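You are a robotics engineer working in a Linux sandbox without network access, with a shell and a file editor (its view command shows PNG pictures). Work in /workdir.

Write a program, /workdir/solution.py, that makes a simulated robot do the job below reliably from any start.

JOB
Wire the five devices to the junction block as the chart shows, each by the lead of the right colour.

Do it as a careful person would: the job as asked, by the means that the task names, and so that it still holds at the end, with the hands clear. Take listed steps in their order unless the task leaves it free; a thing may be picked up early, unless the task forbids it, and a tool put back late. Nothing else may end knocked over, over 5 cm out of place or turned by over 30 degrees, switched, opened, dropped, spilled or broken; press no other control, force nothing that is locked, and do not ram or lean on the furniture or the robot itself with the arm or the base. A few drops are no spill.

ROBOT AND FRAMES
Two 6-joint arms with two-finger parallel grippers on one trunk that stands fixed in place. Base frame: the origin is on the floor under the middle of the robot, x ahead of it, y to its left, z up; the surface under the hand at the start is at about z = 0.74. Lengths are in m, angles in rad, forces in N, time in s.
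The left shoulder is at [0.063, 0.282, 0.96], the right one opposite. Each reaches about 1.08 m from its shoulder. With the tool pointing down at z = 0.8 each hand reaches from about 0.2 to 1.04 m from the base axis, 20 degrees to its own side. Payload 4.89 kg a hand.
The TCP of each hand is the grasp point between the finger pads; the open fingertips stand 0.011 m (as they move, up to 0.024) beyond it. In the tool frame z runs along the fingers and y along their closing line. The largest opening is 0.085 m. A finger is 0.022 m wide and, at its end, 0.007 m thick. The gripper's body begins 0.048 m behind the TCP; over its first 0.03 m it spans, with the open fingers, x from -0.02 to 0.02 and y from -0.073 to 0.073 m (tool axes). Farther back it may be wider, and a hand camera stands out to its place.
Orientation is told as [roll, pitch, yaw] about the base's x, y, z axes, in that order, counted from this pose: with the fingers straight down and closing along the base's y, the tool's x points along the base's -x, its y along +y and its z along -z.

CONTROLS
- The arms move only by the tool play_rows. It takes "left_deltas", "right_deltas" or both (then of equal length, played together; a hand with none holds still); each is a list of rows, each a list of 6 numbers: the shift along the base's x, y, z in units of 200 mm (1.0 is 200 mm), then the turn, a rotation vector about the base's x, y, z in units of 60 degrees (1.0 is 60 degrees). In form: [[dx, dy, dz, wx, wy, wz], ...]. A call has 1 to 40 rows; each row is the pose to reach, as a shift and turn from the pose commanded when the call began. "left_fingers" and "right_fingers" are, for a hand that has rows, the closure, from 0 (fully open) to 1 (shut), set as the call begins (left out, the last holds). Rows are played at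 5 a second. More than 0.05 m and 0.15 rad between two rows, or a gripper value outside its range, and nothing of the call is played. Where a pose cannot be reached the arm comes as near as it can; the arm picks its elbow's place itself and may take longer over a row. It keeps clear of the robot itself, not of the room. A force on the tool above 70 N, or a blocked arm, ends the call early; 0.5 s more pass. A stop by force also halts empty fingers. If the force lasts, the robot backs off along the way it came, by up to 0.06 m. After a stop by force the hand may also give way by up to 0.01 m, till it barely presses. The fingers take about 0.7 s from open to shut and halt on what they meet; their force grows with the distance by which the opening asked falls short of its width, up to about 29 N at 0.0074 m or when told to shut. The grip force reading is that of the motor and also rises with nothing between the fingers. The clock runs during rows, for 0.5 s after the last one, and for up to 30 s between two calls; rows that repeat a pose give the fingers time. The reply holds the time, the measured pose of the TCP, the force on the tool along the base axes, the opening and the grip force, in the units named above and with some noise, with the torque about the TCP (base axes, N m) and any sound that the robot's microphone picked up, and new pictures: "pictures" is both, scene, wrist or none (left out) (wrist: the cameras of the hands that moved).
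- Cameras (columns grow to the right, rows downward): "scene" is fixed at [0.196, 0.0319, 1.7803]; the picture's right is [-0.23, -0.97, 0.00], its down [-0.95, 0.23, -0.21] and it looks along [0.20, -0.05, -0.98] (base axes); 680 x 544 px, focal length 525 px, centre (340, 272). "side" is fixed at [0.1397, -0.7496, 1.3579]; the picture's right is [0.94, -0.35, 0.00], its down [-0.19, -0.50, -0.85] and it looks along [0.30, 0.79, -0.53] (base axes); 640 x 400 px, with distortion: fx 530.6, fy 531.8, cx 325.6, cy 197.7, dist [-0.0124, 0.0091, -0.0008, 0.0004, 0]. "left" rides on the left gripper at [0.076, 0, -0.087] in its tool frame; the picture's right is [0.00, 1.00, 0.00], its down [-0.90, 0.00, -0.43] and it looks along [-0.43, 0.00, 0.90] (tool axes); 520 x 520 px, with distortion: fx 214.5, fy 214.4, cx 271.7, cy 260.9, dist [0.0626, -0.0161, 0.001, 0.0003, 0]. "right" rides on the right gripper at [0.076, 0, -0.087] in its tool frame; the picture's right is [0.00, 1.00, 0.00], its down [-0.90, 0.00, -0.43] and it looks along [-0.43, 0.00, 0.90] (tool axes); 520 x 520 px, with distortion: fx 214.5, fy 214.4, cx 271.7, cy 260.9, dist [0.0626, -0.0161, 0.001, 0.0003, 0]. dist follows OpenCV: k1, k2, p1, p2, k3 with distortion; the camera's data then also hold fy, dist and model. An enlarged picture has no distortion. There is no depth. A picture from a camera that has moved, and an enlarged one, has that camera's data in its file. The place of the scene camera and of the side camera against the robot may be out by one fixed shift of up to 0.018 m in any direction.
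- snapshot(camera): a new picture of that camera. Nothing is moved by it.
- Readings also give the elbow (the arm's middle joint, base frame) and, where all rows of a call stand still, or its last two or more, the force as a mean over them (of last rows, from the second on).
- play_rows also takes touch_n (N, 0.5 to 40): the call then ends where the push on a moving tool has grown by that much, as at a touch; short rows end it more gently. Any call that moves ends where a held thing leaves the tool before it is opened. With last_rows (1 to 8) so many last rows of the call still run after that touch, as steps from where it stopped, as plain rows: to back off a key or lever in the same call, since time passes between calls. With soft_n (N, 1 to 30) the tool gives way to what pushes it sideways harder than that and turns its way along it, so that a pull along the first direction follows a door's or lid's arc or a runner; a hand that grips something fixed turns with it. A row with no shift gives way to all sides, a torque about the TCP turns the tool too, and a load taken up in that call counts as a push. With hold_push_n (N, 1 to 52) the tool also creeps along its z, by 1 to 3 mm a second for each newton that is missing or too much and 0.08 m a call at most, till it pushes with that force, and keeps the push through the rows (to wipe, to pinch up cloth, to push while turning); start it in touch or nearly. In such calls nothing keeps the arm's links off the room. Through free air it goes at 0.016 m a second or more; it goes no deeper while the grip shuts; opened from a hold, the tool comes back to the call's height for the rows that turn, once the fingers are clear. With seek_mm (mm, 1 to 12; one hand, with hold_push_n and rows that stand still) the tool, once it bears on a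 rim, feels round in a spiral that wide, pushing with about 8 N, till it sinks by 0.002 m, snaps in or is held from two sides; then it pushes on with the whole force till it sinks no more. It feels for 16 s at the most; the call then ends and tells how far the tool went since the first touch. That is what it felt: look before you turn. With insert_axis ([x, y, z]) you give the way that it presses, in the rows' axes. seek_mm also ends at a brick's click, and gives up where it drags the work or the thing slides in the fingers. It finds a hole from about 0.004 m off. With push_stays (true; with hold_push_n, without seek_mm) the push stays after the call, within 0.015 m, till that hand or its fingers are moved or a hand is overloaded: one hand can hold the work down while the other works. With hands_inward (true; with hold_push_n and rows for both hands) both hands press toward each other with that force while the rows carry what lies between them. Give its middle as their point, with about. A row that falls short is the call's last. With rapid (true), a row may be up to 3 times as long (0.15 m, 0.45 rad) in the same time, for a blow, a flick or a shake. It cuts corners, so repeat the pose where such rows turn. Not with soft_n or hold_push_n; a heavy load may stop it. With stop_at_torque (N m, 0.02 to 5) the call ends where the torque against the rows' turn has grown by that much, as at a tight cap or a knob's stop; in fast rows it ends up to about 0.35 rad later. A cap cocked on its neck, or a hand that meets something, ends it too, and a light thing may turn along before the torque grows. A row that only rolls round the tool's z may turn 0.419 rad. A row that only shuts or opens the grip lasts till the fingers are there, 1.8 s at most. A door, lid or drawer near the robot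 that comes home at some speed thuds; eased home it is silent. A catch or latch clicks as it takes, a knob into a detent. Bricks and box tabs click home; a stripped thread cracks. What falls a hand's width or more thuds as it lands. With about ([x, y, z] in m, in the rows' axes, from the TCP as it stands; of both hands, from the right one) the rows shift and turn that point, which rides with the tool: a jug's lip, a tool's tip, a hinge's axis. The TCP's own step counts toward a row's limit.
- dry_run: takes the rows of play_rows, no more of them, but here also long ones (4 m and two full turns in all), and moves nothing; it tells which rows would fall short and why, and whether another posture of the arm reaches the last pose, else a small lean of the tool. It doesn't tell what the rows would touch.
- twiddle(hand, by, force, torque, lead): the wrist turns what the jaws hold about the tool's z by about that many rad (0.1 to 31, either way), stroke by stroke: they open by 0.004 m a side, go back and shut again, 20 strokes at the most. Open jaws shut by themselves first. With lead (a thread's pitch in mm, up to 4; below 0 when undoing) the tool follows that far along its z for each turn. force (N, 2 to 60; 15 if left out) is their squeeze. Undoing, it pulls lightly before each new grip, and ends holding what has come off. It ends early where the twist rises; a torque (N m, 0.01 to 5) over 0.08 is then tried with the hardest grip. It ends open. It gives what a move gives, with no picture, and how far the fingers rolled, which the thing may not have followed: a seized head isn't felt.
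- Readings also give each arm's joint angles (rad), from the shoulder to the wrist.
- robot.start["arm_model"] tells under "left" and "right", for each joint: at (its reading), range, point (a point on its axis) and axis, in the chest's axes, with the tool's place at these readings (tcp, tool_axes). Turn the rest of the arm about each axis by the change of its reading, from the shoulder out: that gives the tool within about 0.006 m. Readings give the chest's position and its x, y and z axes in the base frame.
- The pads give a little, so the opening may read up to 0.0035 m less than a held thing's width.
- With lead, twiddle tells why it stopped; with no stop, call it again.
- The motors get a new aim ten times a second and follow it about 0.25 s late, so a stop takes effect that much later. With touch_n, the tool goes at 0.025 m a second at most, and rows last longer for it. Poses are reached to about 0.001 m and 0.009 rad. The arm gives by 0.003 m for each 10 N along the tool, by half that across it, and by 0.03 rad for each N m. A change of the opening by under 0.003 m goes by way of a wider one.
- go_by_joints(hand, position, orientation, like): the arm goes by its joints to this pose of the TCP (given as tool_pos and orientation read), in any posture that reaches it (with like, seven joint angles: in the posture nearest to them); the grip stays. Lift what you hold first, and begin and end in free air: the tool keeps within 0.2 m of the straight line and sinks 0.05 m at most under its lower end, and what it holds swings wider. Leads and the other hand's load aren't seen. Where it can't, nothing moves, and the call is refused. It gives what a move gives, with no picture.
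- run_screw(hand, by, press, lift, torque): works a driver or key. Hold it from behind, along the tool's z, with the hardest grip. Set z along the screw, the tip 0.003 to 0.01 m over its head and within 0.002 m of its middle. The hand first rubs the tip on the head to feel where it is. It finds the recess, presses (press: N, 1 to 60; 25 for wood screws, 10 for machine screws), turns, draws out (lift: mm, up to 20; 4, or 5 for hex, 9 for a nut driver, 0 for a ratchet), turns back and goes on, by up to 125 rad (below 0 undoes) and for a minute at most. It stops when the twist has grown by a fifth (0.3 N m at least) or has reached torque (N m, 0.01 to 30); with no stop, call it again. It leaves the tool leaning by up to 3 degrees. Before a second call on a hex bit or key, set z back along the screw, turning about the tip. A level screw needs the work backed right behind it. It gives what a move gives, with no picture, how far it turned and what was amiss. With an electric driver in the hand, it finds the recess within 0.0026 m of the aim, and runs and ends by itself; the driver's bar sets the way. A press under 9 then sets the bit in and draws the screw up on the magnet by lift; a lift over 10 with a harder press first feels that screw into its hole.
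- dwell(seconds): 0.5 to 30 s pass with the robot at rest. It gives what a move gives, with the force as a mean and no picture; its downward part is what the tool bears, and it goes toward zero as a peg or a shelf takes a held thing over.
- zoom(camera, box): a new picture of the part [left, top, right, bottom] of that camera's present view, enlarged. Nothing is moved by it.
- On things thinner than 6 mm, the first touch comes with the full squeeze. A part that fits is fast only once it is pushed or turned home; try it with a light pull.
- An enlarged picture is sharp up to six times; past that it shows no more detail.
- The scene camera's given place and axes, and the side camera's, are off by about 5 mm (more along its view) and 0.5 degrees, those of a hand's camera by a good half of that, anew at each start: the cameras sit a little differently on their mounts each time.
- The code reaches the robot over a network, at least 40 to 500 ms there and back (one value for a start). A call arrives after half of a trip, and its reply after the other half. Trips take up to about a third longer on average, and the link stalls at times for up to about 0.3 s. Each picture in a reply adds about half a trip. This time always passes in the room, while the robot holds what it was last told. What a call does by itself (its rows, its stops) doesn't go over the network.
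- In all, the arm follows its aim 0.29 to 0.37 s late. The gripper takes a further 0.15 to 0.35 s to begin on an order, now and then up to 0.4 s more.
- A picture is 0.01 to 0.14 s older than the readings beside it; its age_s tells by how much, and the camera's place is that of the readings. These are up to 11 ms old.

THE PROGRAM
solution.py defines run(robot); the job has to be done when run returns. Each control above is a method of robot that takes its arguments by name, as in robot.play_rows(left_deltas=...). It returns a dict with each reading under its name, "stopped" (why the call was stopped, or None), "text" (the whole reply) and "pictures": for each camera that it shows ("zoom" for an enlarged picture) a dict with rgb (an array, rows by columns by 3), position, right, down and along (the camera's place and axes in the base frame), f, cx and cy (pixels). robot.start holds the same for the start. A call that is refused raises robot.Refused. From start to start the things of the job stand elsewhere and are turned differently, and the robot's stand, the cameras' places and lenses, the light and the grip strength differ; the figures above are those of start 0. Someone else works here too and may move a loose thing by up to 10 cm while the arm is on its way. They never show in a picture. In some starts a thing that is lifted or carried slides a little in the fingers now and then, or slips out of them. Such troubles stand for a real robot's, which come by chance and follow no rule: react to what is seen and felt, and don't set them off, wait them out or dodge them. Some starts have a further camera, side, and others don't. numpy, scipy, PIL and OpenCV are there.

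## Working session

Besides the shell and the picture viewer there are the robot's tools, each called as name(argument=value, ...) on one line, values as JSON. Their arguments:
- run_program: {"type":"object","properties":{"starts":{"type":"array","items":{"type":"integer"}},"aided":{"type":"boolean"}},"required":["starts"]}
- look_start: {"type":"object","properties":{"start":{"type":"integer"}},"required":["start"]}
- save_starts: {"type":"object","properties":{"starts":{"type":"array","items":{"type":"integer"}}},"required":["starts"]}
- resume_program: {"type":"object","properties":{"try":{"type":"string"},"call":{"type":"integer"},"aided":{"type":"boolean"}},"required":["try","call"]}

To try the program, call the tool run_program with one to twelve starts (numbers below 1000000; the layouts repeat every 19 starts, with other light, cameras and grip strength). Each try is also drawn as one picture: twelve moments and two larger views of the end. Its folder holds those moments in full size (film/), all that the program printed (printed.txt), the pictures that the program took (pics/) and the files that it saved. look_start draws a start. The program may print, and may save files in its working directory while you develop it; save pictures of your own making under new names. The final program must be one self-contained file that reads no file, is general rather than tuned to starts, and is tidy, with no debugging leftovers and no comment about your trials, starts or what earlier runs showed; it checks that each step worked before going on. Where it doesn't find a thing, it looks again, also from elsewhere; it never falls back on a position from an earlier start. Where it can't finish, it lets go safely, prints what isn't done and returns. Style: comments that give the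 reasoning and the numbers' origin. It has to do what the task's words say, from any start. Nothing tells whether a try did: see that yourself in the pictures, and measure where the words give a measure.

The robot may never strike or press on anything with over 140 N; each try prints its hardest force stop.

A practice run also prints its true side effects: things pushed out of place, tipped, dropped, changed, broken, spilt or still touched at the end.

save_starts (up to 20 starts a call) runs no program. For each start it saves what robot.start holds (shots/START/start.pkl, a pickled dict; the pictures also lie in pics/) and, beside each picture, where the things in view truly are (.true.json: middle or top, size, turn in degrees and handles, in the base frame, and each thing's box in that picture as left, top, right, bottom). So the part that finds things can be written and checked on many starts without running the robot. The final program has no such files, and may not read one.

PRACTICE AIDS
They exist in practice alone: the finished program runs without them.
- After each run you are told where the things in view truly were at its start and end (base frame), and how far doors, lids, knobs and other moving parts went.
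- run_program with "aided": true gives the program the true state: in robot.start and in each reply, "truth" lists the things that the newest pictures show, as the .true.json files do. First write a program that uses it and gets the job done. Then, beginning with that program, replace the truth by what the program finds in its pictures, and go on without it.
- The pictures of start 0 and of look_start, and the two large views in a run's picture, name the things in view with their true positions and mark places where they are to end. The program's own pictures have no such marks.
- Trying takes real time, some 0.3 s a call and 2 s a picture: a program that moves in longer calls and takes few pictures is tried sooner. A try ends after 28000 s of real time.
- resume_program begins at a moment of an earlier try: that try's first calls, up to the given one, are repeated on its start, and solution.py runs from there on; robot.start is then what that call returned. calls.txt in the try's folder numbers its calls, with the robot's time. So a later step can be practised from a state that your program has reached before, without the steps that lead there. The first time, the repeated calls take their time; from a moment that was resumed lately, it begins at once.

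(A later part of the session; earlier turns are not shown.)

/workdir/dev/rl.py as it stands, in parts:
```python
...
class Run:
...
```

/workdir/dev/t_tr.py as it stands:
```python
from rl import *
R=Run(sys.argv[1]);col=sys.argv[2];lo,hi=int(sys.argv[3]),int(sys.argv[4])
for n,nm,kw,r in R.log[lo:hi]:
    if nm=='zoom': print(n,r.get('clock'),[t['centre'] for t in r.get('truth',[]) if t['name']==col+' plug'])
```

run_program(starts=[42,43,45,47,48,49,50,51,52,53,54,55], aided=true)

```text
start 42: the program crashed; ended at 395 s after 181 calls; force stops 0; side effects: none; picture: runs/015_start42/film.png
truly, at the start (base frame, m): yellow lead middle [0.443, 0.246, 0.743]; yellow plug middle [0.419, 0.102, 0.747], turned 126.0 degrees; yellow plug middle [0.463, 0.101, 0.747], turned 40.0 degrees; blue lead middle [0.244, -0.122, 0.742]; blue plug middle [0.299, 0.013, 0.747], turned -26.0 degrees; blue plug middle [0.336, -0.009, 0.747], turned -26.0 degrees; red lead middle [0.225, 0.315, 0.739]; red plug middle [0.264, 0.177, 0.747], turned -151.0 degrees; red plug middle [0.309, 0.192, 0.747], turned -156.0 degrees; green lead middle [0.353, 0.265, 0.743]; green plug middle [0.317, 0.123, 0.747], turned 73.0 degrees; green plug middle [0.36, 0.119, 0.747], turned 49.0 degrees; white lead middle [0.498, -0.299, 0.743]; white plug middle [0.431, -0.172, 0.747], turned -177.0 degrees; white plug middle [0.47, -0.154, 0.747], turned 42.0 degrees; wiring chart middle [0.77, -0.038, 0.873], turned -86.0 degrees
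truly, at the end (base frame, m): yellow lead middle [0.422, 0.216, 0.759]; yellow plug middle [0.545, 0.073, 0.78], turned -95.0 degrees; yellow plug middle [0.545, 0.36, 0.78], turned 87.0 degrees; blue lead middle [0.262, 0.086, 0.032]; blue plug middle [0.198, -0.037, 0.053], turned 132.0 degrees; blue plug middle [0.172, -0.019, 0.053], turned 170.0 degrees; red lead middle [0.215, 0.305, 0.738]; red plug middle [0.263, 0.169, 0.747], turned -155.0 degrees; red plug middle [0.277, 0.176, 0.747], turned -159.0 degrees; green lead middle [0.416, -0.084, 0.759]; green plug middle [0.545, -0.21, 0.78], turned -98.0 degrees; green plug middle [0.545, 0.039, 0.78], turned 104.0 degrees; white lead middle [0.416, -0.182, 0.757]; white plug middle [0.545, -0.06, 0.78], turned 78.0 degrees; white plug middle [0.545, -0.31, 0.78], turned -35.0 degrees
Stopped: row 1 steps farther than a row can; nothing moved
Traceback (most recent call last):
  File "solution.py", line 1410, in run
    _run(_Spy(robot))
    ~~~~^^^^^^^^^^^^^
  File "solution.py", line 1358, in run
    job.withdraw()
    ~~~~~~~~~~~~^^
  File "solution.py", line 1337, in withdraw
    arm.move([Pose(self.row.point(min(depth, -0.08), along, 0.03), arm.pose.yaw, arm.pose.lean)],
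    ~~~~~~~~^^^^^^^^^^^^^^^^^^^^^^^^^^^^^^^^^^^^^^^^^^^^^^^^^^^^^^^^^^^^^^^^^^^^^^^^^^^^^^^^^^^^^
  File "solution.py", line 787, in move
    reply = self.call("play_rows", **self.rows(poses[first:first + 38]), **options)
  File "solution.py", line 753, in call
    reply = getattr(self.robot, control)(**arguments)
  File "solution.py", line 1380, in call
    r = getattr(self.robot, name)(**kw)
Refused: row 1 steps farther than a row can; nothing moved

start 43: the program ran to its end; ended at 779 s after 318 calls; force stops 0; side effects: none; picture: runs/015_start43/film.png
truly, at the start (base frame, m): yellow lead middle [0.421, 0.139, 0.743]; yellow plug middle [0.388, -0.003, 0.747], turned 147.0 degrees; yellow plug middle [0.433, -0.007, 0.747], turned 28.0 degrees; blue lead middle [0.411, -0.283, 0.745]; blue plug middle [0.324, -0.161, 0.747], turned -153.0 degrees; blue plug middle [0.367, -0.148, 0.747], turned -159.0 degrees; red lead middle [0.315, 0.296, 0.743]; red plug middle [0.257, 0.16, 0.747], turned 55.0 degrees; red plug middle [0.289, 0.155, 0.747], turned 137.0 degrees; green lead middle [0.404, 0.206, 0.748]; green plug middle [0.452, 0.07, 0.747], turned -156.0 degrees; green plug middle [0.499, 0.099, 0.747], turned -134.0 degrees; white lead middle [0.5, -0.29, 0.744]; white plug middle [0.492, -0.147, 0.747], turned 162.0 degrees; white plug middle [0.535, -0.147, 0.747], turned 165.0 degrees; wiring chart middle [0.783, -0.036, 0.873], turned -81.0 degrees
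truly, at the end (base frame, m): yellow lead middle [0.496, 0.226, 0.759]; yellow plug middle [0.545, 0.073, 0.78], turned -99.0 degrees; yellow plug middle [0.545, 0.36, 0.78], turned 95.0 degrees; blue lead middle [0.424, 0.121, 0.76]; blue plug middle [0.545, 0.27, 0.78], turned -76.0 degrees; blue plug middle [0.545, -0.026, 0.78], turned 89.0 degrees; red lead middle [0.418, 0.045, 0.76]; red plug middle [0.545, -0.092, 0.78], turned 95.0 degrees; red plug middle [0.545, 0.18, 0.78], turned 103.0 degrees; green lead middle [0.436, -0.083, 0.762]; green plug middle [0.545, -0.21, 0.78], turned -69.0 degrees; green plug middle [0.545, 0.039, 0.78], turned -86.0 degrees; white lead middle [0.416, -0.186, 0.758]; white plug middle [0.545, -0.06, 0.78], turned -83.0 degrees; white plug middle [0.545, -0.31, 0.78], turned 86.0 degrees
All five devices are wired as the chart shows.

start 45: the program ran to its end; ended at 777 s after 341 calls; force stops 4, the hardest at 97 N; side effects: none; picture: runs/015_start45/film.png
truly, at the start (base frame, m): yellow lead middle [0.62, 0.333, 0.743]; yellow plug middle [0.566, 0.198, 0.747], turned 114.0 degrees; yellow plug middle [0.609, 0.188, 0.747], turned 28.0 degrees; blue lead middle [0.567, -0.151, 0.743]; blue plug middle [0.479, -0.063, 0.747], turned 28.0 degrees; blue plug middle [0.495, -0.008, 0.747], turned 68.0 degrees; red lead middle [0.419, 0.121, 0.743]; red plug middle [0.356, -0.008, 0.747], turned 105.0 degrees; red plug middle [0.397, -0.025, 0.747], turned 60.0 degrees; green lead middle [0.459, 0.272, 0.744]; green plug middle [0.433, 0.126, 0.747], turned -59.0 degrees; green plug middle [0.479, 0.13, 0.747], turned 30.0 degrees; white lead middle [0.547, -0.239, 0.744]; white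 plug middle [0.484, -0.109, 0.747], turned 115.0 degrees; white plug middle [0.529, -0.093, 0.747], turned -163.0 degrees
truly, at the end (base frame, m): yellow lead middle [0.522, 0.222, 0.756]; yellow plug middle [0.645, 0.073, 0.78], turned 173.0 degrees; yellow plug middle [0.645, 0.36, 0.78], turned 93.0 degrees; blue lead middle [0.54, 0.093, 0.761]; blue plug middle [0.645, 0.27, 0.78], turned -75.0 degrees; blue plug middle [0.645, -0.027, 0.78], turned 59.0 degrees; red lead middle [0.52, 0.042, 0.761]; red plug middle [0.645, -0.093, 0.78], turned -94.0 degrees; red plug middle [0.645, 0.18, 0.78], turned 105.0 degrees; green lead middle [0.555, -0.023, 0.766]; green plug middle [0.645, -0.209, 0.78], turned -92.0 degrees; green plug middle [0.645, 0.04, 0.779], turned 109.0 degrees; white lead middle [0.517, -0.185, 0.757]; white plug middle [0.645, -0.06, 0.78], turned -85.0 degrees; white plug middle [0.645, -0.31, 0.78], turned 80.0 degrees
All five devices are wired as the chart shows.

start 47: the program ran to its end; ended at 628 s after 291 calls; force stops 3, the hardest at 70 N; side effects: none; picture: runs/015_start47/film.png
truly, at the start (base frame, m): yellow lead middle [0.484, 0.089, 0.743]; yellow plug middle [0.511, -0.054, 0.747], turned 144.0 degrees; yellow plug middle [0.552, -0.039, 0.747], turned 63.0 degrees; blue lead middle [0.473, -0.451, 0.743]; blue plug middle [0.398, -0.327, 0.747], turned 43.0 degrees; blue plug middle [0.439, -0.31, 0.747], turned 59.0 degrees; red lead middle [0.252, 0.23, 0.73]; red plug middle [0.317, 0.1, 0.747], turned -141.0 degrees; red plug middle [0.352, 0.128, 0.747], turned -143.0 degrees; green lead middle [0.387, 0.067, 0.743]; green plug middle [0.358, -0.079, 0.747], turned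 138.0 degrees; green plug middle [0.401, -0.072, 0.747], turned 51.0 degrees; white lead middle [0.395, -0.308, 0.746]; white plug middle [0.422, -0.166, 0.747], turned 139.0 degrees; white plug middle [0.462, -0.182, 0.747], turned 2.0 degrees; wiring chart middle [0.86, -0.111, 0.873], turned -90.0 degrees
truly, at the end (base frame, m): yellow lead middle [0.48, 0.094, 0.756]; yellow plug middle [0.595, -0.028, 0.78], turned -95.0 degrees; yellow plug middle [0.595, 0.26, 0.78], turned 96.0 degrees; blue lead middle [0.474, 0.021, 0.758]; blue plug middle [0.595, 0.17, 0.78], turned 87.0 degrees; blue plug middle [0.595, -0.126, 0.78], turned -86.0 degrees; red lead middle [0.469, -0.055, 0.759]; red plug middle [0.595, -0.192, 0.78], turned -91.0 degrees; red plug middle [0.595, 0.08, 0.78], turned -90.0 degrees; green lead middle [0.478, -0.156, 0.756]; green plug middle [0.595, -0.31, 0.78], turned 96.0 degrees; green plug middle [0.595, -0.06, 0.78], turned 91.0 degrees; white lead middle [0.464, -0.287, 0.759]; white plug middle [0.595, -0.16, 0.78], turned 54.0 degrees; white plug middle [0.595, -0.41, 0.78], turned -82.0 degrees
All five devices are wired as the chart shows.

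start 48: the program ran to its end; ended at 673 s after 305 calls; force stops 0; side effects: none; picture: runs/015_start48/film.png
truly, at the start (base frame, m): yellow lead middle [0.591, 0.346, 0.743]; yellow plug middle [0.56, 0.204, 0.747], turned 123.0 degrees; yellow plug middle [0.604, 0.201, 0.747], turned 37.0 degrees; blue lead middle [0.469, -0.058, 0.744]; blue plug middle [0.383, 0.058, 0.747], turned 31.0 degrees; blue plug middle [0.422, 0.081, 0.747], turned 33.0 degrees; red lead middle [0.38, 0.294, 0.743]; red plug middle [0.365, 0.149, 0.747], turned 110.0 degrees; red plug middle [0.408, 0.151, 0.747], turned 141.0 degrees; green lead middle [0.48, 0.231, 0.743]; green plug middle [0.515, 0.089, 0.747], turned 143.0 degrees; green plug middle [0.556, 0.106, 0.747], turned 69.0 degrees; white lead middle [0.525, -0.139, 0.744]; white plug middle [0.57, 0.002, 0.747], turned 149.0 degrees; white plug middle [0.612, -0.024, 0.747], turned 152.0 degrees
truly, at the end (base frame, m): yellow lead middle [0.556, 0.317, 0.763]; yellow plug middle [0.645, 0.173, 0.78], turned 96.0 degrees; yellow plug middle [0.645, 0.46, 0.78], turned -96.0 degrees; blue lead middle [0.552, 0.189, 0.768]; blue plug middle [0.645, 0.369, 0.78], turned -87.0 degrees; blue plug middle [0.645, 0.074, 0.78], turned -86.0 degrees; red lead middle [0.562, 0.135, 0.768]; red plug middle [0.644, 0.008, 0.78], turned -110.0 degrees; red plug middle [0.644, 0.279, 0.78], turned 97.0 degrees; green lead middle [0.544, 0.058, 0.765]; green plug middle [0.645, -0.11, 0.78], turned -93.0 degrees; green plug middle [0.645, 0.139, 0.78], turned 92.0 degrees; white lead middle [0.546, -0.03, 0.761]; white plug middle [0.645, 0.041, 0.78], turned 88.0 degrees; white plug middle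 [0.645, -0.209, 0.78], turned 87.0 degrees
All five devices are wired as the chart shows.

start 49: the program ran to its end; ended at 617 s after 275 calls; force stops 0; side effects: none; picture: runs/015_start49/film.png
truly, at the start (base frame, m): yellow lead middle [0.495, 0.202, 0.743]; yellow plug middle [0.479, 0.059, 0.747], turned 44.0 degrees; yellow plug middle [0.513, 0.056, 0.747], turned 49.0 degrees; blue lead middle [0.301, -0.162, 0.743]; blue plug middle [0.273, -0.019, 0.747], turned 24.0 degrees; blue plug middle [0.317, -0.017, 0.747], turned 54.0 degrees; red lead middle [0.421, 0.121, 0.743]; red plug middle [0.355, -0.012, 0.747], turned 49.0 degrees; red plug middle [0.399, -0.02, 0.747], turned 74.0 degrees; green lead middle [0.301, 0.242, 0.743]; green plug middle [0.321, 0.097, 0.747], turned 134.0 degrees; green plug middle [0.363, 0.11, 0.747], turned 63.0 degrees; white lead middle [0.451, -0.338, 0.743]; white plug middle [0.426, -0.195, 0.747], turned 141.0 degrees; white plug middle [0.469, -0.194, 0.747], turned 33.0 degrees; wiring chart middle [0.763, -0.026, 0.873], turned -90.0 degrees
truly, at the end (base frame, m): yellow lead middle [0.453, 0.212, 0.763]; yellow plug middle [0.545, 0.073, 0.78], turned 97.0 degrees; yellow plug middle [0.545, 0.36, 0.78], turned 95.0 degrees; blue lead middle [0.271, -0.254, 0.743]; blue plug middle [0.23, -0.391, 0.747], turned 175.0 degrees; blue plug middle [0.214, -0.387, 0.747], turned -152.0 degrees; red lead middle [0.418, 0.046, 0.76]; red plug middle [0.545, -0.092, 0.78], turned 159.0 degrees; red plug middle [0.545, 0.18, 0.78], turned -110.0 degrees; green lead middle [0.416, -0.086, 0.758]; green plug middle [0.545, -0.21, 0.78], turned -103.0 degrees; green plug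 middle [0.545, 0.04, 0.78], turned 92.0 degrees; white lead middle [0.416, -0.185, 0.757]; white plug middle [0.545, -0.06, 0.78], turned 60.0 degrees; white plug middle [0.545, -0.31, 0.78], turned 86.0 degrees
Stopped: row 1 steps farther than a row can; nothing moved
Not done: the blue lead has 0 of its 2 plugs in

start 50: the program ran to its end; ended at 124 s after 45 calls; force stops 0; side effects: none; picture: runs/015_start50/film.png
truly, at the start (base frame, m): yellow lead middle [0.558, 0.266, 0.743]; yellow plug middle [0.501, 0.131, 0.747], turned 113.0 degrees; yellow plug middle [0.543, 0.12, 0.747], turned 27.0 degrees; blue lead middle [0.37, -0.167, 0.743]; blue plug middle [0.383, -0.024, 0.747], turned 8.0 degrees; blue plug middle [0.426, -0.032, 0.747], turned 83.0 degrees; red lead middle [0.309, 0.257, 0.744]; red plug middle [0.291, 0.112, 0.747], turned 5.0 degrees; red plug middle [0.333, 0.113, 0.747], turned 5.0 degrees; green lead middle [0.338, 0.295, 0.745]; green plug middle [0.414, 0.17, 0.747], turned 37.0 degrees; green plug middle [0.444, 0.197, 0.747], turned 43.0 degrees; white lead middle [0.375, -0.232, 0.745]; white plug middle [0.445, -0.104, 0.747], turned 152.0 degrees; white plug middle [0.467, -0.122, 0.747], turned 142.0 degrees
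truly, at the end (base frame, m): yellow lead middle [0.558, 0.266, 0.743]; yellow plug middle [0.501, 0.131, 0.747], turned 113.0 degrees; yellow plug middle [0.543, 0.12, 0.747], turned 27.0 degrees; blue lead middle [0.37, -0.167, 0.743]; blue plug middle [0.383, -0.024, 0.747], turned 8.0 degrees; blue plug middle [0.426, -0.032, 0.747], turned 83.0 degrees; red lead middle [0.309, 0.257, 0.744]; red plug middle [0.291, 0.112, 0.747], turned 5.0 degrees; red plug middle [0.333, 0.113, 0.747], turned 5.0 degrees; green lead middle [0.338, 0.295, 0.745]; green plug middle [0.414, 0.17, 0.747], turned 37.0 degrees; green plug middle [0.444, 0.197, 0.747], turned 43.0 degrees; white lead middle [0.375, -0.232, 0.745]; white plug middle [0.445, -0.104, 0.747], turned 152.0 degrees; white plug middle [0.467, -0.122, 0.747], turned 142.0 degrees
Stopped: the chart is not to be read
Not done: no lead is wired

start 51: the program ran to its end; ended at 1340 s after 652 calls; force stops 22, the hardest at 90 N; side effects: ey red lead b is still touched; picture: runs/015_start51/film.png
truly, at the start (base frame, m): yellow lead middle [0.565, 0.049, 0.743]; yellow plug middle [0.517, -0.089, 0.747], turned 116.0 degrees; yellow plug middle [0.56, -0.097, 0.747], turned 30.0 degrees; blue lead middle [0.397, -0.276, 0.743]; blue plug middle [0.376, -0.131, 0.747], turned 21.0 degrees; blue plug middle [0.421, -0.132, 0.747], turned 51.0 degrees; red lead middle [0.266, 0.122, 0.736]; red plug middle [0.308, -0.019, 0.747], turned -152.0 degrees; red plug middle [0.347, 0.002, 0.747], turned -153.0 degrees; green lead middle [0.414, 0.192, 0.743]; green plug middle [0.407, 0.046, 0.747], turned 126.0 degrees; green plug middle [0.451, 0.051, 0.747], turned 53.0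 degrees; white lead middle [0.516, -0.356, 0.743]; white plug middle [0.533, -0.211, 0.747], turned 125.0 degrees; white plug middle [0.575, -0.223, 0.747], turned 17.0 degrees; wiring chart middle [0.82, -0.207, 0.873], turned -95.0 degrees
truly, at the end (base frame, m): yellow lead middle [0.526, 0.133, 0.763]; yellow plug middle [0.595, -0.027, 0.78], turned -92.0 degrees; yellow plug middle [0.595, 0.26, 0.78], turned -94.0 degrees; blue lead middle [0.474, 0.021, 0.757]; blue plug middle [0.595, 0.17, 0.779], turned 42.0 degrees; blue plug middle [0.595, -0.126, 0.78], turned -81.0 degrees; red lead middle [0.269, -0.075, 0.05]; red plug middle [0.181, -0.085, 0.053], turned 48.0 degrees; red plug middle [0.132, -0.018, 0.153], turned -171.0 degrees; green lead middle [0.466, -0.183, 0.759]; green plug middle [0.595, -0.31, 0.78], turned 173.0 degrees; green plug middle [0.595, -0.061, 0.78], turned 99.0 degrees; white lead middle [0.466, -0.284, 0.758]; white plug middle [0.595, -0.16, 0.78], turned -64.0 degrees; white plug middle [0.595, -0.41, 0.78], turned 88.0 degrees
Not done: the red lead has 0 of its 2 plugs in

start 52: the program ran to its end; ended at 746 s after 322 calls; force stops 0; side effects: none; picture: runs/015_start52/film.png
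truly, at the start (base frame, m): yellow lead middle [0.43, 0.168, 0.743]; yellow plug middle [0.424, 0.02, 0.747], turned 153.0 degrees; yellow plug middle [0.463, 0.039, 0.747], turned 63.0 degrees; blue lead middle [0.402, -0.205, 0.743]; blue plug middle [0.33, -0.079, 0.747], turned 43.0 degrees; blue plug middle [0.371, -0.063, 0.747], turned 73.0 degrees; red lead middle [0.38, 0.165, 0.746]; red plug middle [0.326, 0.033, 0.747], turned 100.0 degrees; red plug middle [0.368, 0.02, 0.747], turned 118.0 degrees; green lead middle [0.309, 0.295, 0.743]; green plug middle [0.363, 0.159, 0.747], turned 167.0 degrees; green plug middle [0.401, 0.182, 0.747], turned 116.0 degrees; white lead middle [0.523, -0.207, 0.743]; white plug middle [0.465, -0.084, 0.747], turned -170.0 degrees; white plug middle [0.501, -0.06, 0.747], turned 55.0 degrees; wiring chart middle [0.767, -0.09, 0.873], turned -87.0 degrees
truly, at the end (base frame, m): yellow lead middle [0.425, 0.228, 0.758]; yellow plug middle [0.545, 0.073, 0.78], turned -96.0 degrees; yellow plug middle [0.545, 0.36, 0.78], turned 99.0 degrees; blue lead middle [0.424, 0.122, 0.758]; blue plug middle [0.545, 0.27, 0.78], turned -84.0 degrees; blue plug middle [0.545, -0.027, 0.78], turned -51.0 degrees; red lead middle [0.425, 0.013, 0.76]; red plug middle [0.544, -0.092, 0.779], turned -102.0 degrees; red plug middle [0.545, 0.18, 0.78], turned 145.0 degrees; green lead middle [0.422, -0.066, 0.76]; green plug middle [0.545, -0.21, 0.78], turned 114.0 degrees; green plug middle [0.545, 0.04, 0.78], turned -107.0 degrees; white lead middle [0.418, -0.173, 0.758]; white plug middle [0.545, -0.06, 0.78], turned -92.0 degrees; white plug middle [0.545, -0.31, 0.779], turned -77.0 degrees
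All five devices are wired as the chart shows.

start 53: the program ran to its end; ended at 931 s after 397 calls; force stops 0; side effects: none; picture: runs/015_start53/film.png
truly, at the start (base frame, m): yellow lead middle [0.504, 0.173, 0.743]; yellow plug middle [0.45, 0.04, 0.747], turned 121.0 degrees; yellow plug middle [0.492, 0.026, 0.747], turned 6.0 degrees; blue lead middle [0.346, -0.319, 0.743]; blue plug middle [0.326, -0.175, 0.747], turned 21.0 degrees; blue plug middle [0.37, -0.175, 0.747], turned 51.0 degrees; red lead middle [0.242, 0.33, 0.743]; red plug middle [0.266, 0.186, 0.747], turned -172.0 degrees; red plug middle [0.307, 0.199, 0.747], turned -174.0 degrees; green lead middle [0.327, 0.224, 0.743]; green plug middle [0.342, 0.076, 0.747], turned 151.0 degrees; green plug middle [0.378, 0.101, 0.747], turned 80.0 degrees; white lead middle [0.407, -0.195, 0.743]; white plug middle [0.381, -0.05, 0.747], turned 155.0 degrees; white plug middle [0.425, -0.053, 0.747], turned 13.0 degrees; wiring chart middle [0.79, -0.004, 0.873], turned -92.0 degrees
truly, at the end (base frame, m): yellow lead middle [0.456, 0.219, 0.766]; yellow plug middle [0.545, 0.073, 0.78], turned -97.0 degrees; yellow plug middle [0.545, 0.36, 0.78], turned -130.0 degrees; blue lead middle [0.424, 0.118, 0.759]; blue plug middle [0.545, 0.27, 0.779], turned -78.0 degrees; blue plug middle [0.545, -0.026, 0.78], turned 94.0 degrees; red lead middle [0.45, 0.011, 0.767]; red plug middle [0.545, -0.092, 0.78], turned 90.0 degrees; red plug middle [0.545, 0.18, 0.78], turned -97.0 degrees; green lead middle [0.42, -0.068, 0.758]; green plug middle [0.545, -0.21, 0.78], turned 137.0 degrees; green plug middle [0.545, 0.039, 0.78], turned 105.0 degrees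; white lead middle [0.416, -0.19, 0.757]; white plug middle [0.545, -0.06, 0.78], turned 71.0 degrees; white plug middle [0.544, -0.31, 0.779], turned -73.0 degrees
All five devices are wired as the chart shows.

start 54: the program ran to its end; ended at 841 s after 342 calls; force stops 0; side effects: none; picture: runs/015_start54/film.png
truly, at the start (base frame, m): yellow lead middle [0.484, 0.28, 0.743]; yellow plug middle [0.528, 0.148, 0.748], turned -36.0 degrees; yellow plug middle [0.545, 0.144, 0.747], turned 43.0 degrees; blue lead middle [0.451, -0.169, 0.743]; blue plug middle [0.367, -0.05, 0.747], turned 48.0 degrees; blue plug middle [0.407, -0.03, 0.747], turned 78.0 degrees; red lead middle [0.37, 0.27, 0.743]; red plug middle [0.313, 0.135, 0.747], turned 62.0 degrees; red plug middle [0.355, 0.124, 0.747], turned 89.0 degrees; green lead middle [0.477, 0.201, 0.745]; green plug middle [0.441, 0.058, 0.747], turned 166.0 degrees; green plug middle [0.486, 0.058, 0.747], turned 159.0 degrees; white lead middle [0.544, -0.308, 0.744]; white plug middle [0.466, -0.184, 0.748], turned -115.0 degrees; white plug middle [0.508, -0.167, 0.747], turned 73.0 degrees; wiring chart middle [0.848, -0.077, 0.873], turned -86.0 degrees
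truly, at the end (base frame, m): yellow lead middle [0.514, 0.188, 0.764]; yellow plug middle [0.595, 0.359, 0.78], turned 94.0 degrees; yellow plug middle [0.595, 0.073, 0.78], turned -91.0 degrees; blue lead middle [0.474, 0.12, 0.76]; blue plug middle [0.595, 0.27, 0.78], turned -82.0 degrees; blue plug middle [0.595, -0.026, 0.78], turned 84.0 degrees; red lead middle [0.469, 0.045, 0.761]; red plug middle [0.595, -0.092, 0.78], turned -102.0 degrees; red plug middle [0.595, 0.18, 0.78], turned -96.0 degrees; green lead middle [0.517, -0.016, 0.766]; green plug middle [0.595, -0.209, 0.78], turned 89.0 degrees; green plug middle [0.595, 0.04, 0.78], turned 92.0 degrees; white lead middle [0.467, -0.184, 0.757]; white plug middle [0.595, -0.06, 0.78], turned -88.0 degrees; white plug middle [0.595, -0.31, 0.78], turned -38.0 degrees
All five devices are wired as the chart shows.

start 55: the program ran to its end; ended at 961 s after 407 calls; force stops 0; side effects: none; picture: runs/015_start55/film.png
truly, at the start (base frame, m): yellow lead middle [0.531, 0.29, 0.743]; yellow plug middle [0.48, 0.159, 0.747], turned 109.0 degrees; yellow plug middle [0.521, 0.142, 0.747], turned 7.0 degrees; blue lead middle [0.443, -0.215, 0.743]; blue plug middle [0.441, -0.104, 0.747], turned 55.0 degrees; blue plug middle [0.477, -0.079, 0.747], turned 77.0 degrees; red lead middle [0.382, 0.105, 0.743]; red plug middle [0.274, 0.006, 0.747], turned 94.0 degrees; red plug middle [0.308, -0.021, 0.747], turned 116.0 degrees; green lead middle [0.414, 0.14, 0.745]; green plug middle [0.362, 0.003, 0.747], turned -179.0 degrees; green plug middle [0.406, -0.005, 0.747], turned 163.0 degrees; white lead middle [0.505, -0.391, 0.743]; white plug middle [0.451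, -0.256, 0.747], turned 170.0 degrees; white plug middle [0.494, -0.246, 0.747], turned 49.0 degrees; wiring chart middle [0.774, -0.095, 0.873], turned -85.0 degrees
truly, at the end (base frame, m): yellow lead middle [0.425, 0.147, 0.758]; yellow plug middle [0.545, 0.023, 0.78], turned -105.0 degrees; yellow plug middle [0.544, 0.309, 0.78], turned 139.0 degrees; blue lead middle [0.429, 0.08, 0.759]; blue plug middle [0.544, 0.219, 0.78], turned -24.0 degrees; blue plug middle [0.545, -0.076, 0.78], turned -84.0 degrees; red lead middle [0.419, -0.005, 0.761]; red plug middle [0.545, -0.142, 0.78], turned -93.0 degrees; red plug middle [0.544, 0.13, 0.781], turned -56.0 degrees; green lead middle [0.434, -0.1, 0.759]; green plug middle [0.545, -0.26, 0.78], turned -92.0 degrees; green plug middle [0.545, -0.01, 0.781], turned -89.0 degrees; white lead middle [0.417, -0.235, 0.756]; white plug middle [0.545, -0.109, 0.78], turned 91.0 degrees; white plug middle [0.545, -0.36, 0.78], turned 28.0 degrees
Not done: a yellow plug may not be quite home
```

```bash
cd /workdir/runs; grep -h -A0 -E "empty|chart" 015_*/notes.txt | cut -c1-170 | grep -v empty| head -30; grep -h -B1 empty 015_*/notes.txt | grep seated | awk '{print $NF}' | sort -n | tr '\n' ' '; echo; grep -h -B1 " check" 015_*/notes.txt | grep seated | awk '{print $NF}' | sort -n | head -30 | tr '\n' ' '; echo; grep -h edge 015_*/notes.txt | tr '\n' ' '; for s in 42 49; do echo == $s; tail -n 8 015_start$s/notes.txt | cut -c1-220; done; for s in 45 47 51; do echo == $s; grep stopped 015_start$s/notes.txt | grep -v "changed by" | cut -c1-160 | head -8; done
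```

```text
  24 chart [(array([0, 1, 2, 3, 4]), np.float64(0.43)), (array([0, 1, 2, 3, 4]), np.float64(0.52)), (array([1, 4, 6, 2, 5]), np.float64(0.21))]
--
--
--
--
--
  24 chart None
  24 chart None
  28 chart None
  28 chart [(array([0, 1, 2, 3, 4]), np.float64(0.41)), (array([0, 1, 2, 3, 4]), np.float64(0.4)), (array([1, 4, 6, 2, 5]), np.float64(0.27))]
--
--
--
--
--
  24 chart [(array([0, 1, 2, 3, 4]), np.float64(0.45)), (array([0, 1, 2, 3, 4]), np.float64(0.47)), (array([1, 4, 6, 2, 5]), np.float64(0.25))]
--
--
--
--
--
  24 chart None
  24 chart None
  28 chart None
  28 chart [(array([0, 1, 2, 3, 4]), np.float64(0.37)), (array([0, 1, 2, 3, 4]), np.float64(0.51)), (array([1, 4, 6, 2, 5]), np.float64(0.25))]
--
--
--
--
--
0.1 0.1 0.1 0.11 0.11 0.12 0.12 0.12 0.12 0.12 0.12 0.12 0.12 0.12 0.12 0.12 0.12 0.12 0.12 0.12 0.13 0.13 0.13 0.13 0.13 0.13 0.13 0.13 0.13 0.14 0.14 0.14 0.14 0.14 0.14 0.14 0.14 0.14 0.14 0.15 0.15 0.16 0.16 0.18 
0.67 0.75 0.76 0.76 0.76 0.81 0.82 0.82 0.83 0.84 0.85 0.85 0.85 0.85 0.86 0.86 0.86 0.86 0.86 0.87 0.87 0.87 0.87 0.87 0.88 0.88 0.88 0.88 0.88 0.88 
  35 edge -0.3439999999999999   39 edge -0.3439999999999999   35 edge -0.3439999999999999   39 edge -0.3469999999999999   35 edge -0.3469999999999999   35 edge -0.3469999999999999   35 edge -0.3469999999999999   35 edge -0.3469999999999999   35 edge -0.3469999999999999   35 edge -0.3469999999999999   35 edge -0.3469999999999999 == 42
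 166       seated [-0.0001  0.    ] 0.89
 169 ROUND 7 red 1 clock 374.1
 169    red plug [0.2756 0.1784 0.7482] -1.2 score 1.44 room 0.045 crowding 2.0 covered 0
 169    red plug [0.2613 0.1711 0.7482] -1.14 score 1.49 room 0.045 crowding 2.0 covered 0
 169       dry left hand would fall short: row 3, 4, 5 (row 3: the arm would meet the robot's body; short by 0.056 m and 0.0 rad; another posture of the arm reaches the last pose)
 171       dry right hand would fall short: row 3, 4, 5, 6, 7, 8 (row 3: the arm would meet the other arm; short by 0.059 m and 0.087 rad; another posture of the arm reaches the last pose)
 173    shift (5, 3.1, 0.005, 0.0, np.float64(0.04), np.float64(0.0)) 0.12 [0.2602 0.2229 0.767  1.945 ] -> [0.32   0.1741 0.773  1.945 ] top 0.804
 175    close 0.045 0.0 [0.0009 0.0004 0.    ]
== 49
 258       dry right hand would fall short: row 3, 4 (row 3: the arm would meet the robot's body; short by 0.032 m and 0.0 rad; another posture of the arm reaches the last pose)
 259       dry left hand would fall short: row 3, 4, 5, 6, 7, 8 (row 3: the arm would meet the other arm; short by 0.061 m and 0.087 rad; another posture of the arm reaches the last pose)
 260       dry right hand would fall short: row 3, 4, 5 (row 3: the arm would meet the robot's body; short by 0.053 m and 0.0 rad; another posture of the arm reaches the last pose)
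 261       dry left hand would fall short: row 4, 5, 6, 7, 8, 9 (row 4: the arm would meet the other arm; short by 0.038 m and 0.07 rad; another posture of the arm reaches the last pose)
 262       dry right hand would fall short: row 3, 4, 5, 6, 7 (row 3: the arm would meet the robot's body; short by 0.096 m and 0.0 rad; another posture of the arm reaches the last pose)
 263       dry left hand would fall short: row 4, 5, 6, 7, 8, 9, 10 (row 4: the arm would meet the other arm; short by 0.094 m and 0.035 rad; another posture of the arm reaches the last pose)
 265    shift (23, 0, 0.005, 0.0, np.float64(0.08), np.float64(0.5)) 0.3 [ 0.2901 -0.2666  0.766  -1.9016] -> [ 0.3254 -0.2462  0.772  -1.4016] top 0.874
 267    close 0.045 0.0 [-0.0009  0.0003  0.    ]
== 45
  87       stopped 88 stopped in row 5 (left hand): the force on the tool passed its limit at 75 N (the readings
  88       stopped 89 stopped in row 3 (left hand): the force on the tool passed its limit at 76 N (the readings
  91       stopped 92 stopped in row 3 (left hand): the held thing left the tool; the commanded pose is now the 
  99       stopped 100 stopped in row 5 (left hand): the force on the tool passed its limit at 97 N (the readings
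 100       stopped 101 stopped in row 3 (left hand): the force on the tool passed its limit at 79 N (the readings
== 47
  12       stopped 13 stopped in row 13 (left hand): the force on the tool passed its limit at 70 N (the reading
  80       stopped 81 stopped in row 21 (left hand): the force on the tool passed its limit at 70 N (the reading
 290       stopped 291 stopped in row 21 (left hand): the force on the tool passed its limit at 70 N (the reading
== 51
  12       stopped 13 stopped in row 13 (left hand): the force on the tool passed its limit at 72 N (the reading
 113       stopped 114 stopped in row 24 (left hand): the force on the tool passed its limit at 83 N (the reading
 185       stopped 186 stopped in row 21 (left hand): the force on the tool passed its limit at 70 N (the reading
 277       stopped 278 stopped in row 14 (left hand): the force on the tool passed its limit at 70 N (the reading
 297       stopped 298 stopped in row 14 (left hand): the force on the tool passed its limit at 70 N (the reading
 317       stopped 318 stopped in row 14 (left hand): the force on the tool passed its limit at 90 N (the reading
 337       stopped 338 stopped in row 14 (left hand): the force on the tool passed its limit at 70 N (the reading
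 357       stopped 358 stopped in row 14 (left hand): the force on the tool passed its limit at 70 N (the reading
```

```bash
cd /workdir/dev; cat > t_log.py <<'E'
from rl import *
R=Run(sys.argv[1]);lo,hi=int(sys.argv[2]),int(sys.argv[3])
for n,nm,kw,r in R.log[lo-1:hi]:
    if nm=='play_rows':
        h='left' if 'left_deltas' in kw else 'right'
        print(n,h[0],r[h+'_tool_pos'],np.round(r[h+'_orientation'],2),'F',r[h+'_wrist_force'],r[h+'_grip_width'],len(kw[h+'_deltas']),kw.get('touch_n',''),str(r.get('stopped') or '')[11:110],r.get('heard') or '',r['clock'], r[h+'_joint angles'] if len(sys.argv)>4 else '')
    else: print(n,nm,kw.get('box',''))
E
python t_log.py 015_start47 11 15 j; python t_log.py 015_start47 80 82 j;  python t_log.py 015_start45 83 103; python t_log.py 015_start42 170 185 j; python t_log.py 015_start49 265 275 j
```

```text
11 l [0.5465, 0.2164, 0.9265] [-0.   -0.45 -0.51] F [-1.2, 0.4, 0.5] 0.0853 11    24.9 [0.042, 0.079, 0.0, 2.283, 2.768, 1.367, -0.433]
12 zoom [137, 96, 407, 366]
13 l [0.317, 0.5791, 1.0864] [ 0.02 -0.03 -0.06] F [3.3, -6.9, 1.1] 0.0792 13  row 13 (left hand): the force on the tool passed its limit at 70 N (the readings are from after the  28.6 [-1.03, -0.571, 0.0, 2.122, 1.58, 1.553, -1.094]
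14 r [0.5481, -0.1136, 0.9266] [-0.   -0.45 -0.52] F [0.7, -0.8, 0.6] 0.0853 17    32.7 [0.482, 0.283, 0.0, 1.974, 2.508, 1.946, 0.953]
15 zoom [136, 95, 406, 365]
80 zoom [240, 15, 520, 295]
81 l [0.308, 0.5773, 1.0999] [-0.01 -0.01 -0.  ] F [0.7, 0.7, 0.7] 0.0814 21  row 21 (left hand): the force on the tool passed its limit at 70 N (the readings are from after the  180.7 [-1.049, -0.574, 0.0, 2.08, 1.506, 1.559, -1.051]
82 dry_run 
83 zoom [0, 15, 280, 295]
84 zoom [240, 15, 520, 295]
85 dry_run 
86 l [0.704, 0.1796, 0.9517] [-0.    0.01 -0.25] F [0.2, -0.2, -0.2] 0.0852 12    201.0 
87 zoom [208, 95, 338, 225]
88 l [0.6763, 0.1883, 0.9137] [-0.01 -0.28 -0.27] F [-2.7, 2.1, 3.7] 0.0268 7  row 5 (left hand): the force on the tool passed its limit at 75 N (the readings are from after the   203.6 
89 l [0.6684, 0.1923, 0.9014] [ 0.01 -0.4  -0.28] F [0.1, 0.1, 0.7] 0.0409 5  row 3 (left hand): the force on the tool passed its limit at 76 N (the readings are from after the   204.8 
90 l [0.6685, 0.1915, 0.9033] [ 0.01 -0.4  -0.28] F [-1.1, 1.3, 2.2] 0.0452 38 4 row 3 (left hand): the force on the tool changed by as much as was asked; the commanded pose now li  206.2 
91 l [0.6686, 0.1942, 0.9055] [ 0.02 -0.4  -0.28] F [-1.0, 9.2, 7.4] 0.0311 6    213.0 
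92 l [0.6634, 0.1929, 0.9164] [ 0.01 -0.4  -0.29] F [-0.8, 0.0, -0.5] 0.0228 4  row 3 (left hand): the held thing left the tool; the commanded pose is now the measured one  214.1 
93 l [0.6631, 0.1931, 0.9396] [ 0.01 -0.4  -0.29] F [0.6, -0.5, -0.3] 0.0255 1    215.6 
94 l [0.4886, -0.0102, 1.0806] [ 0.   -0.1   0.01] F [0.2, -0.6, 0.2] 0.085 12    218.8 
95 zoom [0, 15, 280, 295]
96 zoom [240, 15, 520, 295]
97 dry_run 
98 l [0.7045, 0.1767, 0.953] [-0.   0.  -0.3] F [-0.1, -0.2, -0.7] 0.085 12    224.7 
99 zoom [207, 93, 337, 223]
100 l [0.6746, 0.187, 0.9143] [-0.03 -0.32 -0.27] F [-4.1, 7.4, 4.5] 0.0277 7  row 5 (left hand): the force on the tool passed its limit at 97 N (the readings are from after the   226.8 
101 l [0.6721, 0.1889, 0.9151] [-0.02 -0.41 -0.27] F [-3.2, 2.3, 4.1] 0.0244 5  row 3 (left hand): the force on the tool passed its limit at 79 N (the readings are from after the   228.0 
102 l [0.672, 0.1892, 0.9151] [-0.02 -0.41 -0.28] F [0.3, 0.7, -0.1] 0.0243 38 4 row 3 (left hand): the force on the tool changed by as much as was asked; the commanded pose now li  229.2 
103 l [0.673, 0.1885, 0.9151] [-0.02 -0.41 -0.28] F [-0.9, 0.7, -0.4] 0.0252 6    231.7 
170 dry_run 
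171 l [0.3, 0.6209, 1.1009] [ 0. -0. -0.] F [0.2, -0.7, 0.4] 0.0853 18    383.0 [-1.143, -0.517, 0.0, 2.054, 1.539, 1.567, -1.143]
172 dry_run 
173 dry_run 
174 r [0.24, 0.2218, 0.9583] [-0.  -0.   1.8] F [-0.5, -0.5, 0.0] 0.0852 28    388.7 [1.094, 0.456, 0.0, 1.485, 1.943, 1.571, -0.7]
175 zoom [193, 149, 323, 279]
176 r [0.2408, 0.2222, 0.9579] [-0.   0.   1.8] F [0.9, 0.9, 0.5] 0.0132 7    391.4 [1.094, 0.457, 0.0, 1.484, 1.941, 1.573, -0.702]
177 r [0.2409, 0.2222, 0.9579] [-0.   0.   1.8] F [-0.6, 0.0, 0.2] 0.0132 6    392.3 [1.094, 0.457, 0.0, 1.484, 1.941, 1.573, -0.702]
178 r [0.2409, 0.2222, 0.9579] [-0.   0.   1.8] F [0.6, -0.3, 1.0] 0.0132 38 4   393.5 [1.094, 0.457, 0.0, 1.484, 1.941, 1.573, -0.702]
179 r [0.2408, 0.2222, 0.9579] [-0.   0.   1.8] F [-0.6, -0.3, 0.0] 0.0132 38 4   394.5 [1.094, 0.457, 0.0, 1.484, 1.941, 1.573, -0.702]
265 dry_run 
266 l [0.2679, -0.2508, 0.958] [-0.    0.01 -1.72] F [0.1, -0.2, -0.4] 0.0852 29    598.3 [1.079, 0.543, 0.0, 1.349, 1.883, 1.574, -0.642]
267 zoom [224, 162, 354, 292]
268 l [0.2697, -0.2513, 0.9521] [-0.    0.   -1.73] F [0.2, -0.3, 0.7] 0.0146 7    601.4 [1.075, 0.546, 0.0, 1.36, 1.904, 1.569, -0.654]
269 l [0.2696, -0.2512, 0.9521] [-0.    0.   -1.73] F [1.3, -0.1, -0.2] 0.0146 6    602.6 [1.075, 0.546, 0.0, 1.36, 1.904, 1.569, -0.654]
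270 l [0.2705, -0.2509, 0.9498] [-0.   -0.01 -1.73] F [0.1, -0.2, -0.3] 0.0146 38 4   604.2 [1.072, 0.545, 0.0, 1.37, 1.918, 1.564, -0.658]
271 l [0.2705, -0.2509, 0.9499] [-0.   -0.01 -1.73] F [-0.4, -0.4, 0.7] 0.0146 37 4   605.8 [1.073, 0.545, 0.0, 1.37, 1.918, 1.564, -0.658]
272 l [0.2705, -0.2509, 0.9498] [-0.   -0.01 -1.73] F [-1.1, -0.4, -0.3] 0.022 6    608.4 [1.073, 0.545, 0.0, 1.37, 1.918, 1.564, -0.658]
273 l [0.2708, -0.2497, 0.9798] [-0.   -0.01 -1.73] F [-0.4, 0.1, -0.2] 0.022 3    609.8 [1.072, 0.52, 0.0, 1.328, 1.854, 1.564, -0.658]
274 l [0.2993, 0.6193, 1.1005] [-0.  0. -0.] F [-0.1, -0.5, 0.7] 0.0848 24    616.4 [-1.138, -0.515, 0.0, 2.053, 1.534, 1.573, -1.141]
```

View /workdir/runs/015_start47/film.png

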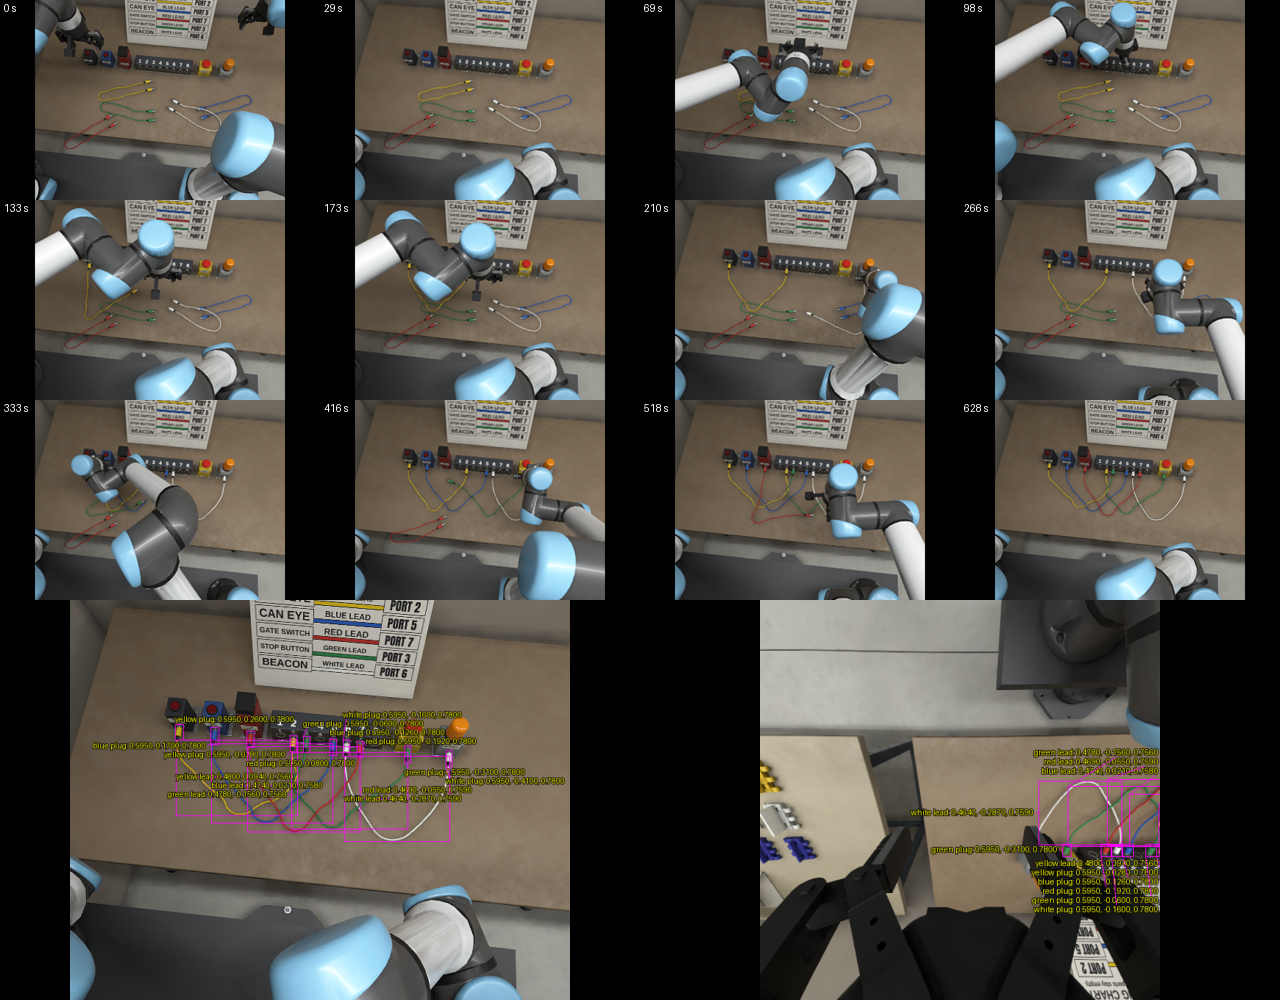

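```bash
cd /workdir/dev; for s in 42 51 49; do echo == $s; grep -E "ROUND|heard.*(thud|pop)|shift|gone|lost|lay" ../runs/015_start$s/notes.txt | cut -c1-150 | head -24; done; python t_tr.py 015_start42 blue 30 170 | awk 'NR%2==0'; python rl.py 015_start42
```

```text
== 42
  38 ROUND 0 white 1 clock 79.4
  57 ROUND 1 white 1 clock 122.4
  61    shift (5, 0, 0.005, 0.0, np.float64(0.04), np.float64(0.0)) 0.09 [ 0.4952 -0.1436  0.767   0.3784] -> [ 0.4165 -0.1466  0.773   0.3784] top 0.
  73 ROUND 2 white 2 clock 158.5
  92 ROUND 3 yellow 1 clock 199.6
 112 ROUND 4 yellow 1 clock 247.2
 131 ROUND 5 green 1 clock 288.3
 139       heard 140 thud
 150 ROUND 6 green 1 clock 330.8
 169 ROUND 7 red 1 clock 374.1
 173    shift (5, 3.1, 0.005, 0.0, np.float64(0.04), np.float64(0.0)) 0.12 [0.2602 0.2229 0.767  1.945 ] -> [0.32   0.1741 0.773  1.945 ] top 0.804
== 51
  38 ROUND 0 white 1 clock 80.8
  57 ROUND 1 white 1 clock 123.0
  58    shift (5, 0, 0.005, 0.0, np.float64(0.05), np.float64(0.0)) 0.1 [ 0.5455 -0.2266  0.7657  0.4184] -> [ 0.4641 -0.2478  0.7717  0.4184] top 0.8
  70 ROUND 2 white 2 clock 155.7
  89 ROUND 3 yellow 1 clock 196.3
 109 ROUND 4 yellow 1 clock 244.2
 115    shift (5, 2.5, 0.005, 0.0, np.float64(0.03), np.float64(0.0)) 0.15 [ 0.5441 -0.057   0.7657  1.36  ] -> [ 0.4759 -0.0596  0.7717  1.96  ] top 
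 127 ROUND 5 yellow 2 clock 291.8
 146 ROUND 6 green 1 clock 335.1
 165 ROUND 7 green 1 clock 377.1
 185 ROUND 8 blue 1 clock 426.4
 187    shift (5, 0, 0.005, 0.0, np.float64(0.03), np.float64(0.0)) 0.1 [ 0.4218 -0.1912  0.7657  1.4484] -> [ 0.4689 -0.1945  0.7717  1.4484] top 0.8
 199 ROUND 9 blue 2 clock 468.3
 218 ROUND 10 blue 1 clock 509.3
 219    shift (14, 0, 0.005, 0.0, np.float64(0.02), np.float64(0.0)) 0.15 [ 0.3705 -0.223   0.7657  1.2851] -> [ 0.3834 -0.152   0.7717  1.2851] top 0
 232 ROUND 11 blue 2 clock 546.9
 251 ROUND 12 red 1 clock 588.2
 252    shift (5, 0, 0.005, 0.0, np.float64(0.04), np.float64(0.0)) 0.11 [ 0.3108  0.033   0.7657 -1.3816] -> [ 0.3711 -0.0162  0.7717 -1.3816] top 0.
 261       heard 262 thud, thud
 264 ROUND 13 red 2 clock 621.1
 274 ROUND 14 red 3 clock 639.4
 284 ROUND 15 red 4 clock 656.7
 294 ROUND 16 red 5 clock 674.9
 304 ROUND 17 red 6 clock 693.3
== 49
  38 ROUND 0 yellow 1 clock 91.6
  57 ROUND 1 yellow 1 clock 138.7
  58    shift (17, 0, 0.005, 0.0, np.float64(0.05), np.float64(0.0)) 0.21 [ 0.4955  0.1104  0.766  -1.1216] -> [ 0.4097  0.0901  0.772  -1.1216] top 0
  71 ROUND 2 yellow 2 clock 180.9
  91 ROUND 3 white 1 clock 236.1
 111 ROUND 4 white 1 clock 288.3
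 130 ROUND 5 red 1 clock 333.7
 151 ROUND 6 red 1 clock 389.1
 170 ROUND 7 green 1 clock 434.7
 189 ROUND 8 green 1 clock 480.9
 208 ROUND 9 blue 1 clock 527.0
 225    shift (14, 0, 0.005, 0.0, np.float64(0.09), np.float64(0.5)) 0.24 [ 0.277  -0.2954  0.766  -2.0216] -> [ 0.3284 -0.2909  0.772  -1.5216] top 0
 236 ROUND 10 blue 2 clock 568.6
 265    shift (23, 0, 0.005, 0.0, np.float64(0.08), np.float64(0.5)) 0.3 [ 0.2901 -0.2666  0.766  -1.9016] -> [ 0.3254 -0.2462  0.772  -1.4016] top 0.
34 None [[0.299, 0.013, 0.747], [0.336, -0.009, 0.747]]
37 None [[0.299, 0.013, 0.747], [0.336, -0.009, 0.747]]
41 None [[0.299, 0.013, 0.747], [0.336, -0.009, 0.747]]
54 None [[0.299, 0.013, 0.747], [0.336, -0.009, 0.747]]
57 None [[0.299, 0.013, 0.747], [0.336, -0.009, 0.747]]
63 None [[0.299, 0.013, 0.747], [0.336, -0.009, 0.747]]
73 None [[0.285, 0.052, 0.747], [0.309, 0.043, 0.747]]
83 None [[0.216, 0.149, 0.747], [0.3, 0.131, 0.747]]
91 None [[0.216, 0.149, 0.747], [0.3, 0.131, 0.747]]
96 None [[0.216, 0.149, 0.747], [0.3, 0.131, 0.747]]
109 None [[0.216, 0.149, 0.747], [0.3, 0.131, 0.747]]
112 None [[0.216, 0.149, 0.747], [0.3, 0.131, 0.747]]
122 None [[0.216, 0.149, 0.747], [0.3, 0.131, 0.747]]
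130 None [[0.216, 0.149, 0.747], [0.3, 0.131, 0.747]]
134 None [[0.216, 0.149, 0.747], [0.3, 0.131, 0.747]]
147 None [[0.198, -0.037, 0.053], [0.172, -0.019, 0.053]]
150 None [[0.198, -0.037, 0.053], [0.172, -0.019, 0.053]]
160 None [[0.198, -0.037, 0.053], [0.172, -0.019, 0.053]]
168 None [[0.198, -0.037, 0.053], [0.172, -0.019, 0.053]]
```

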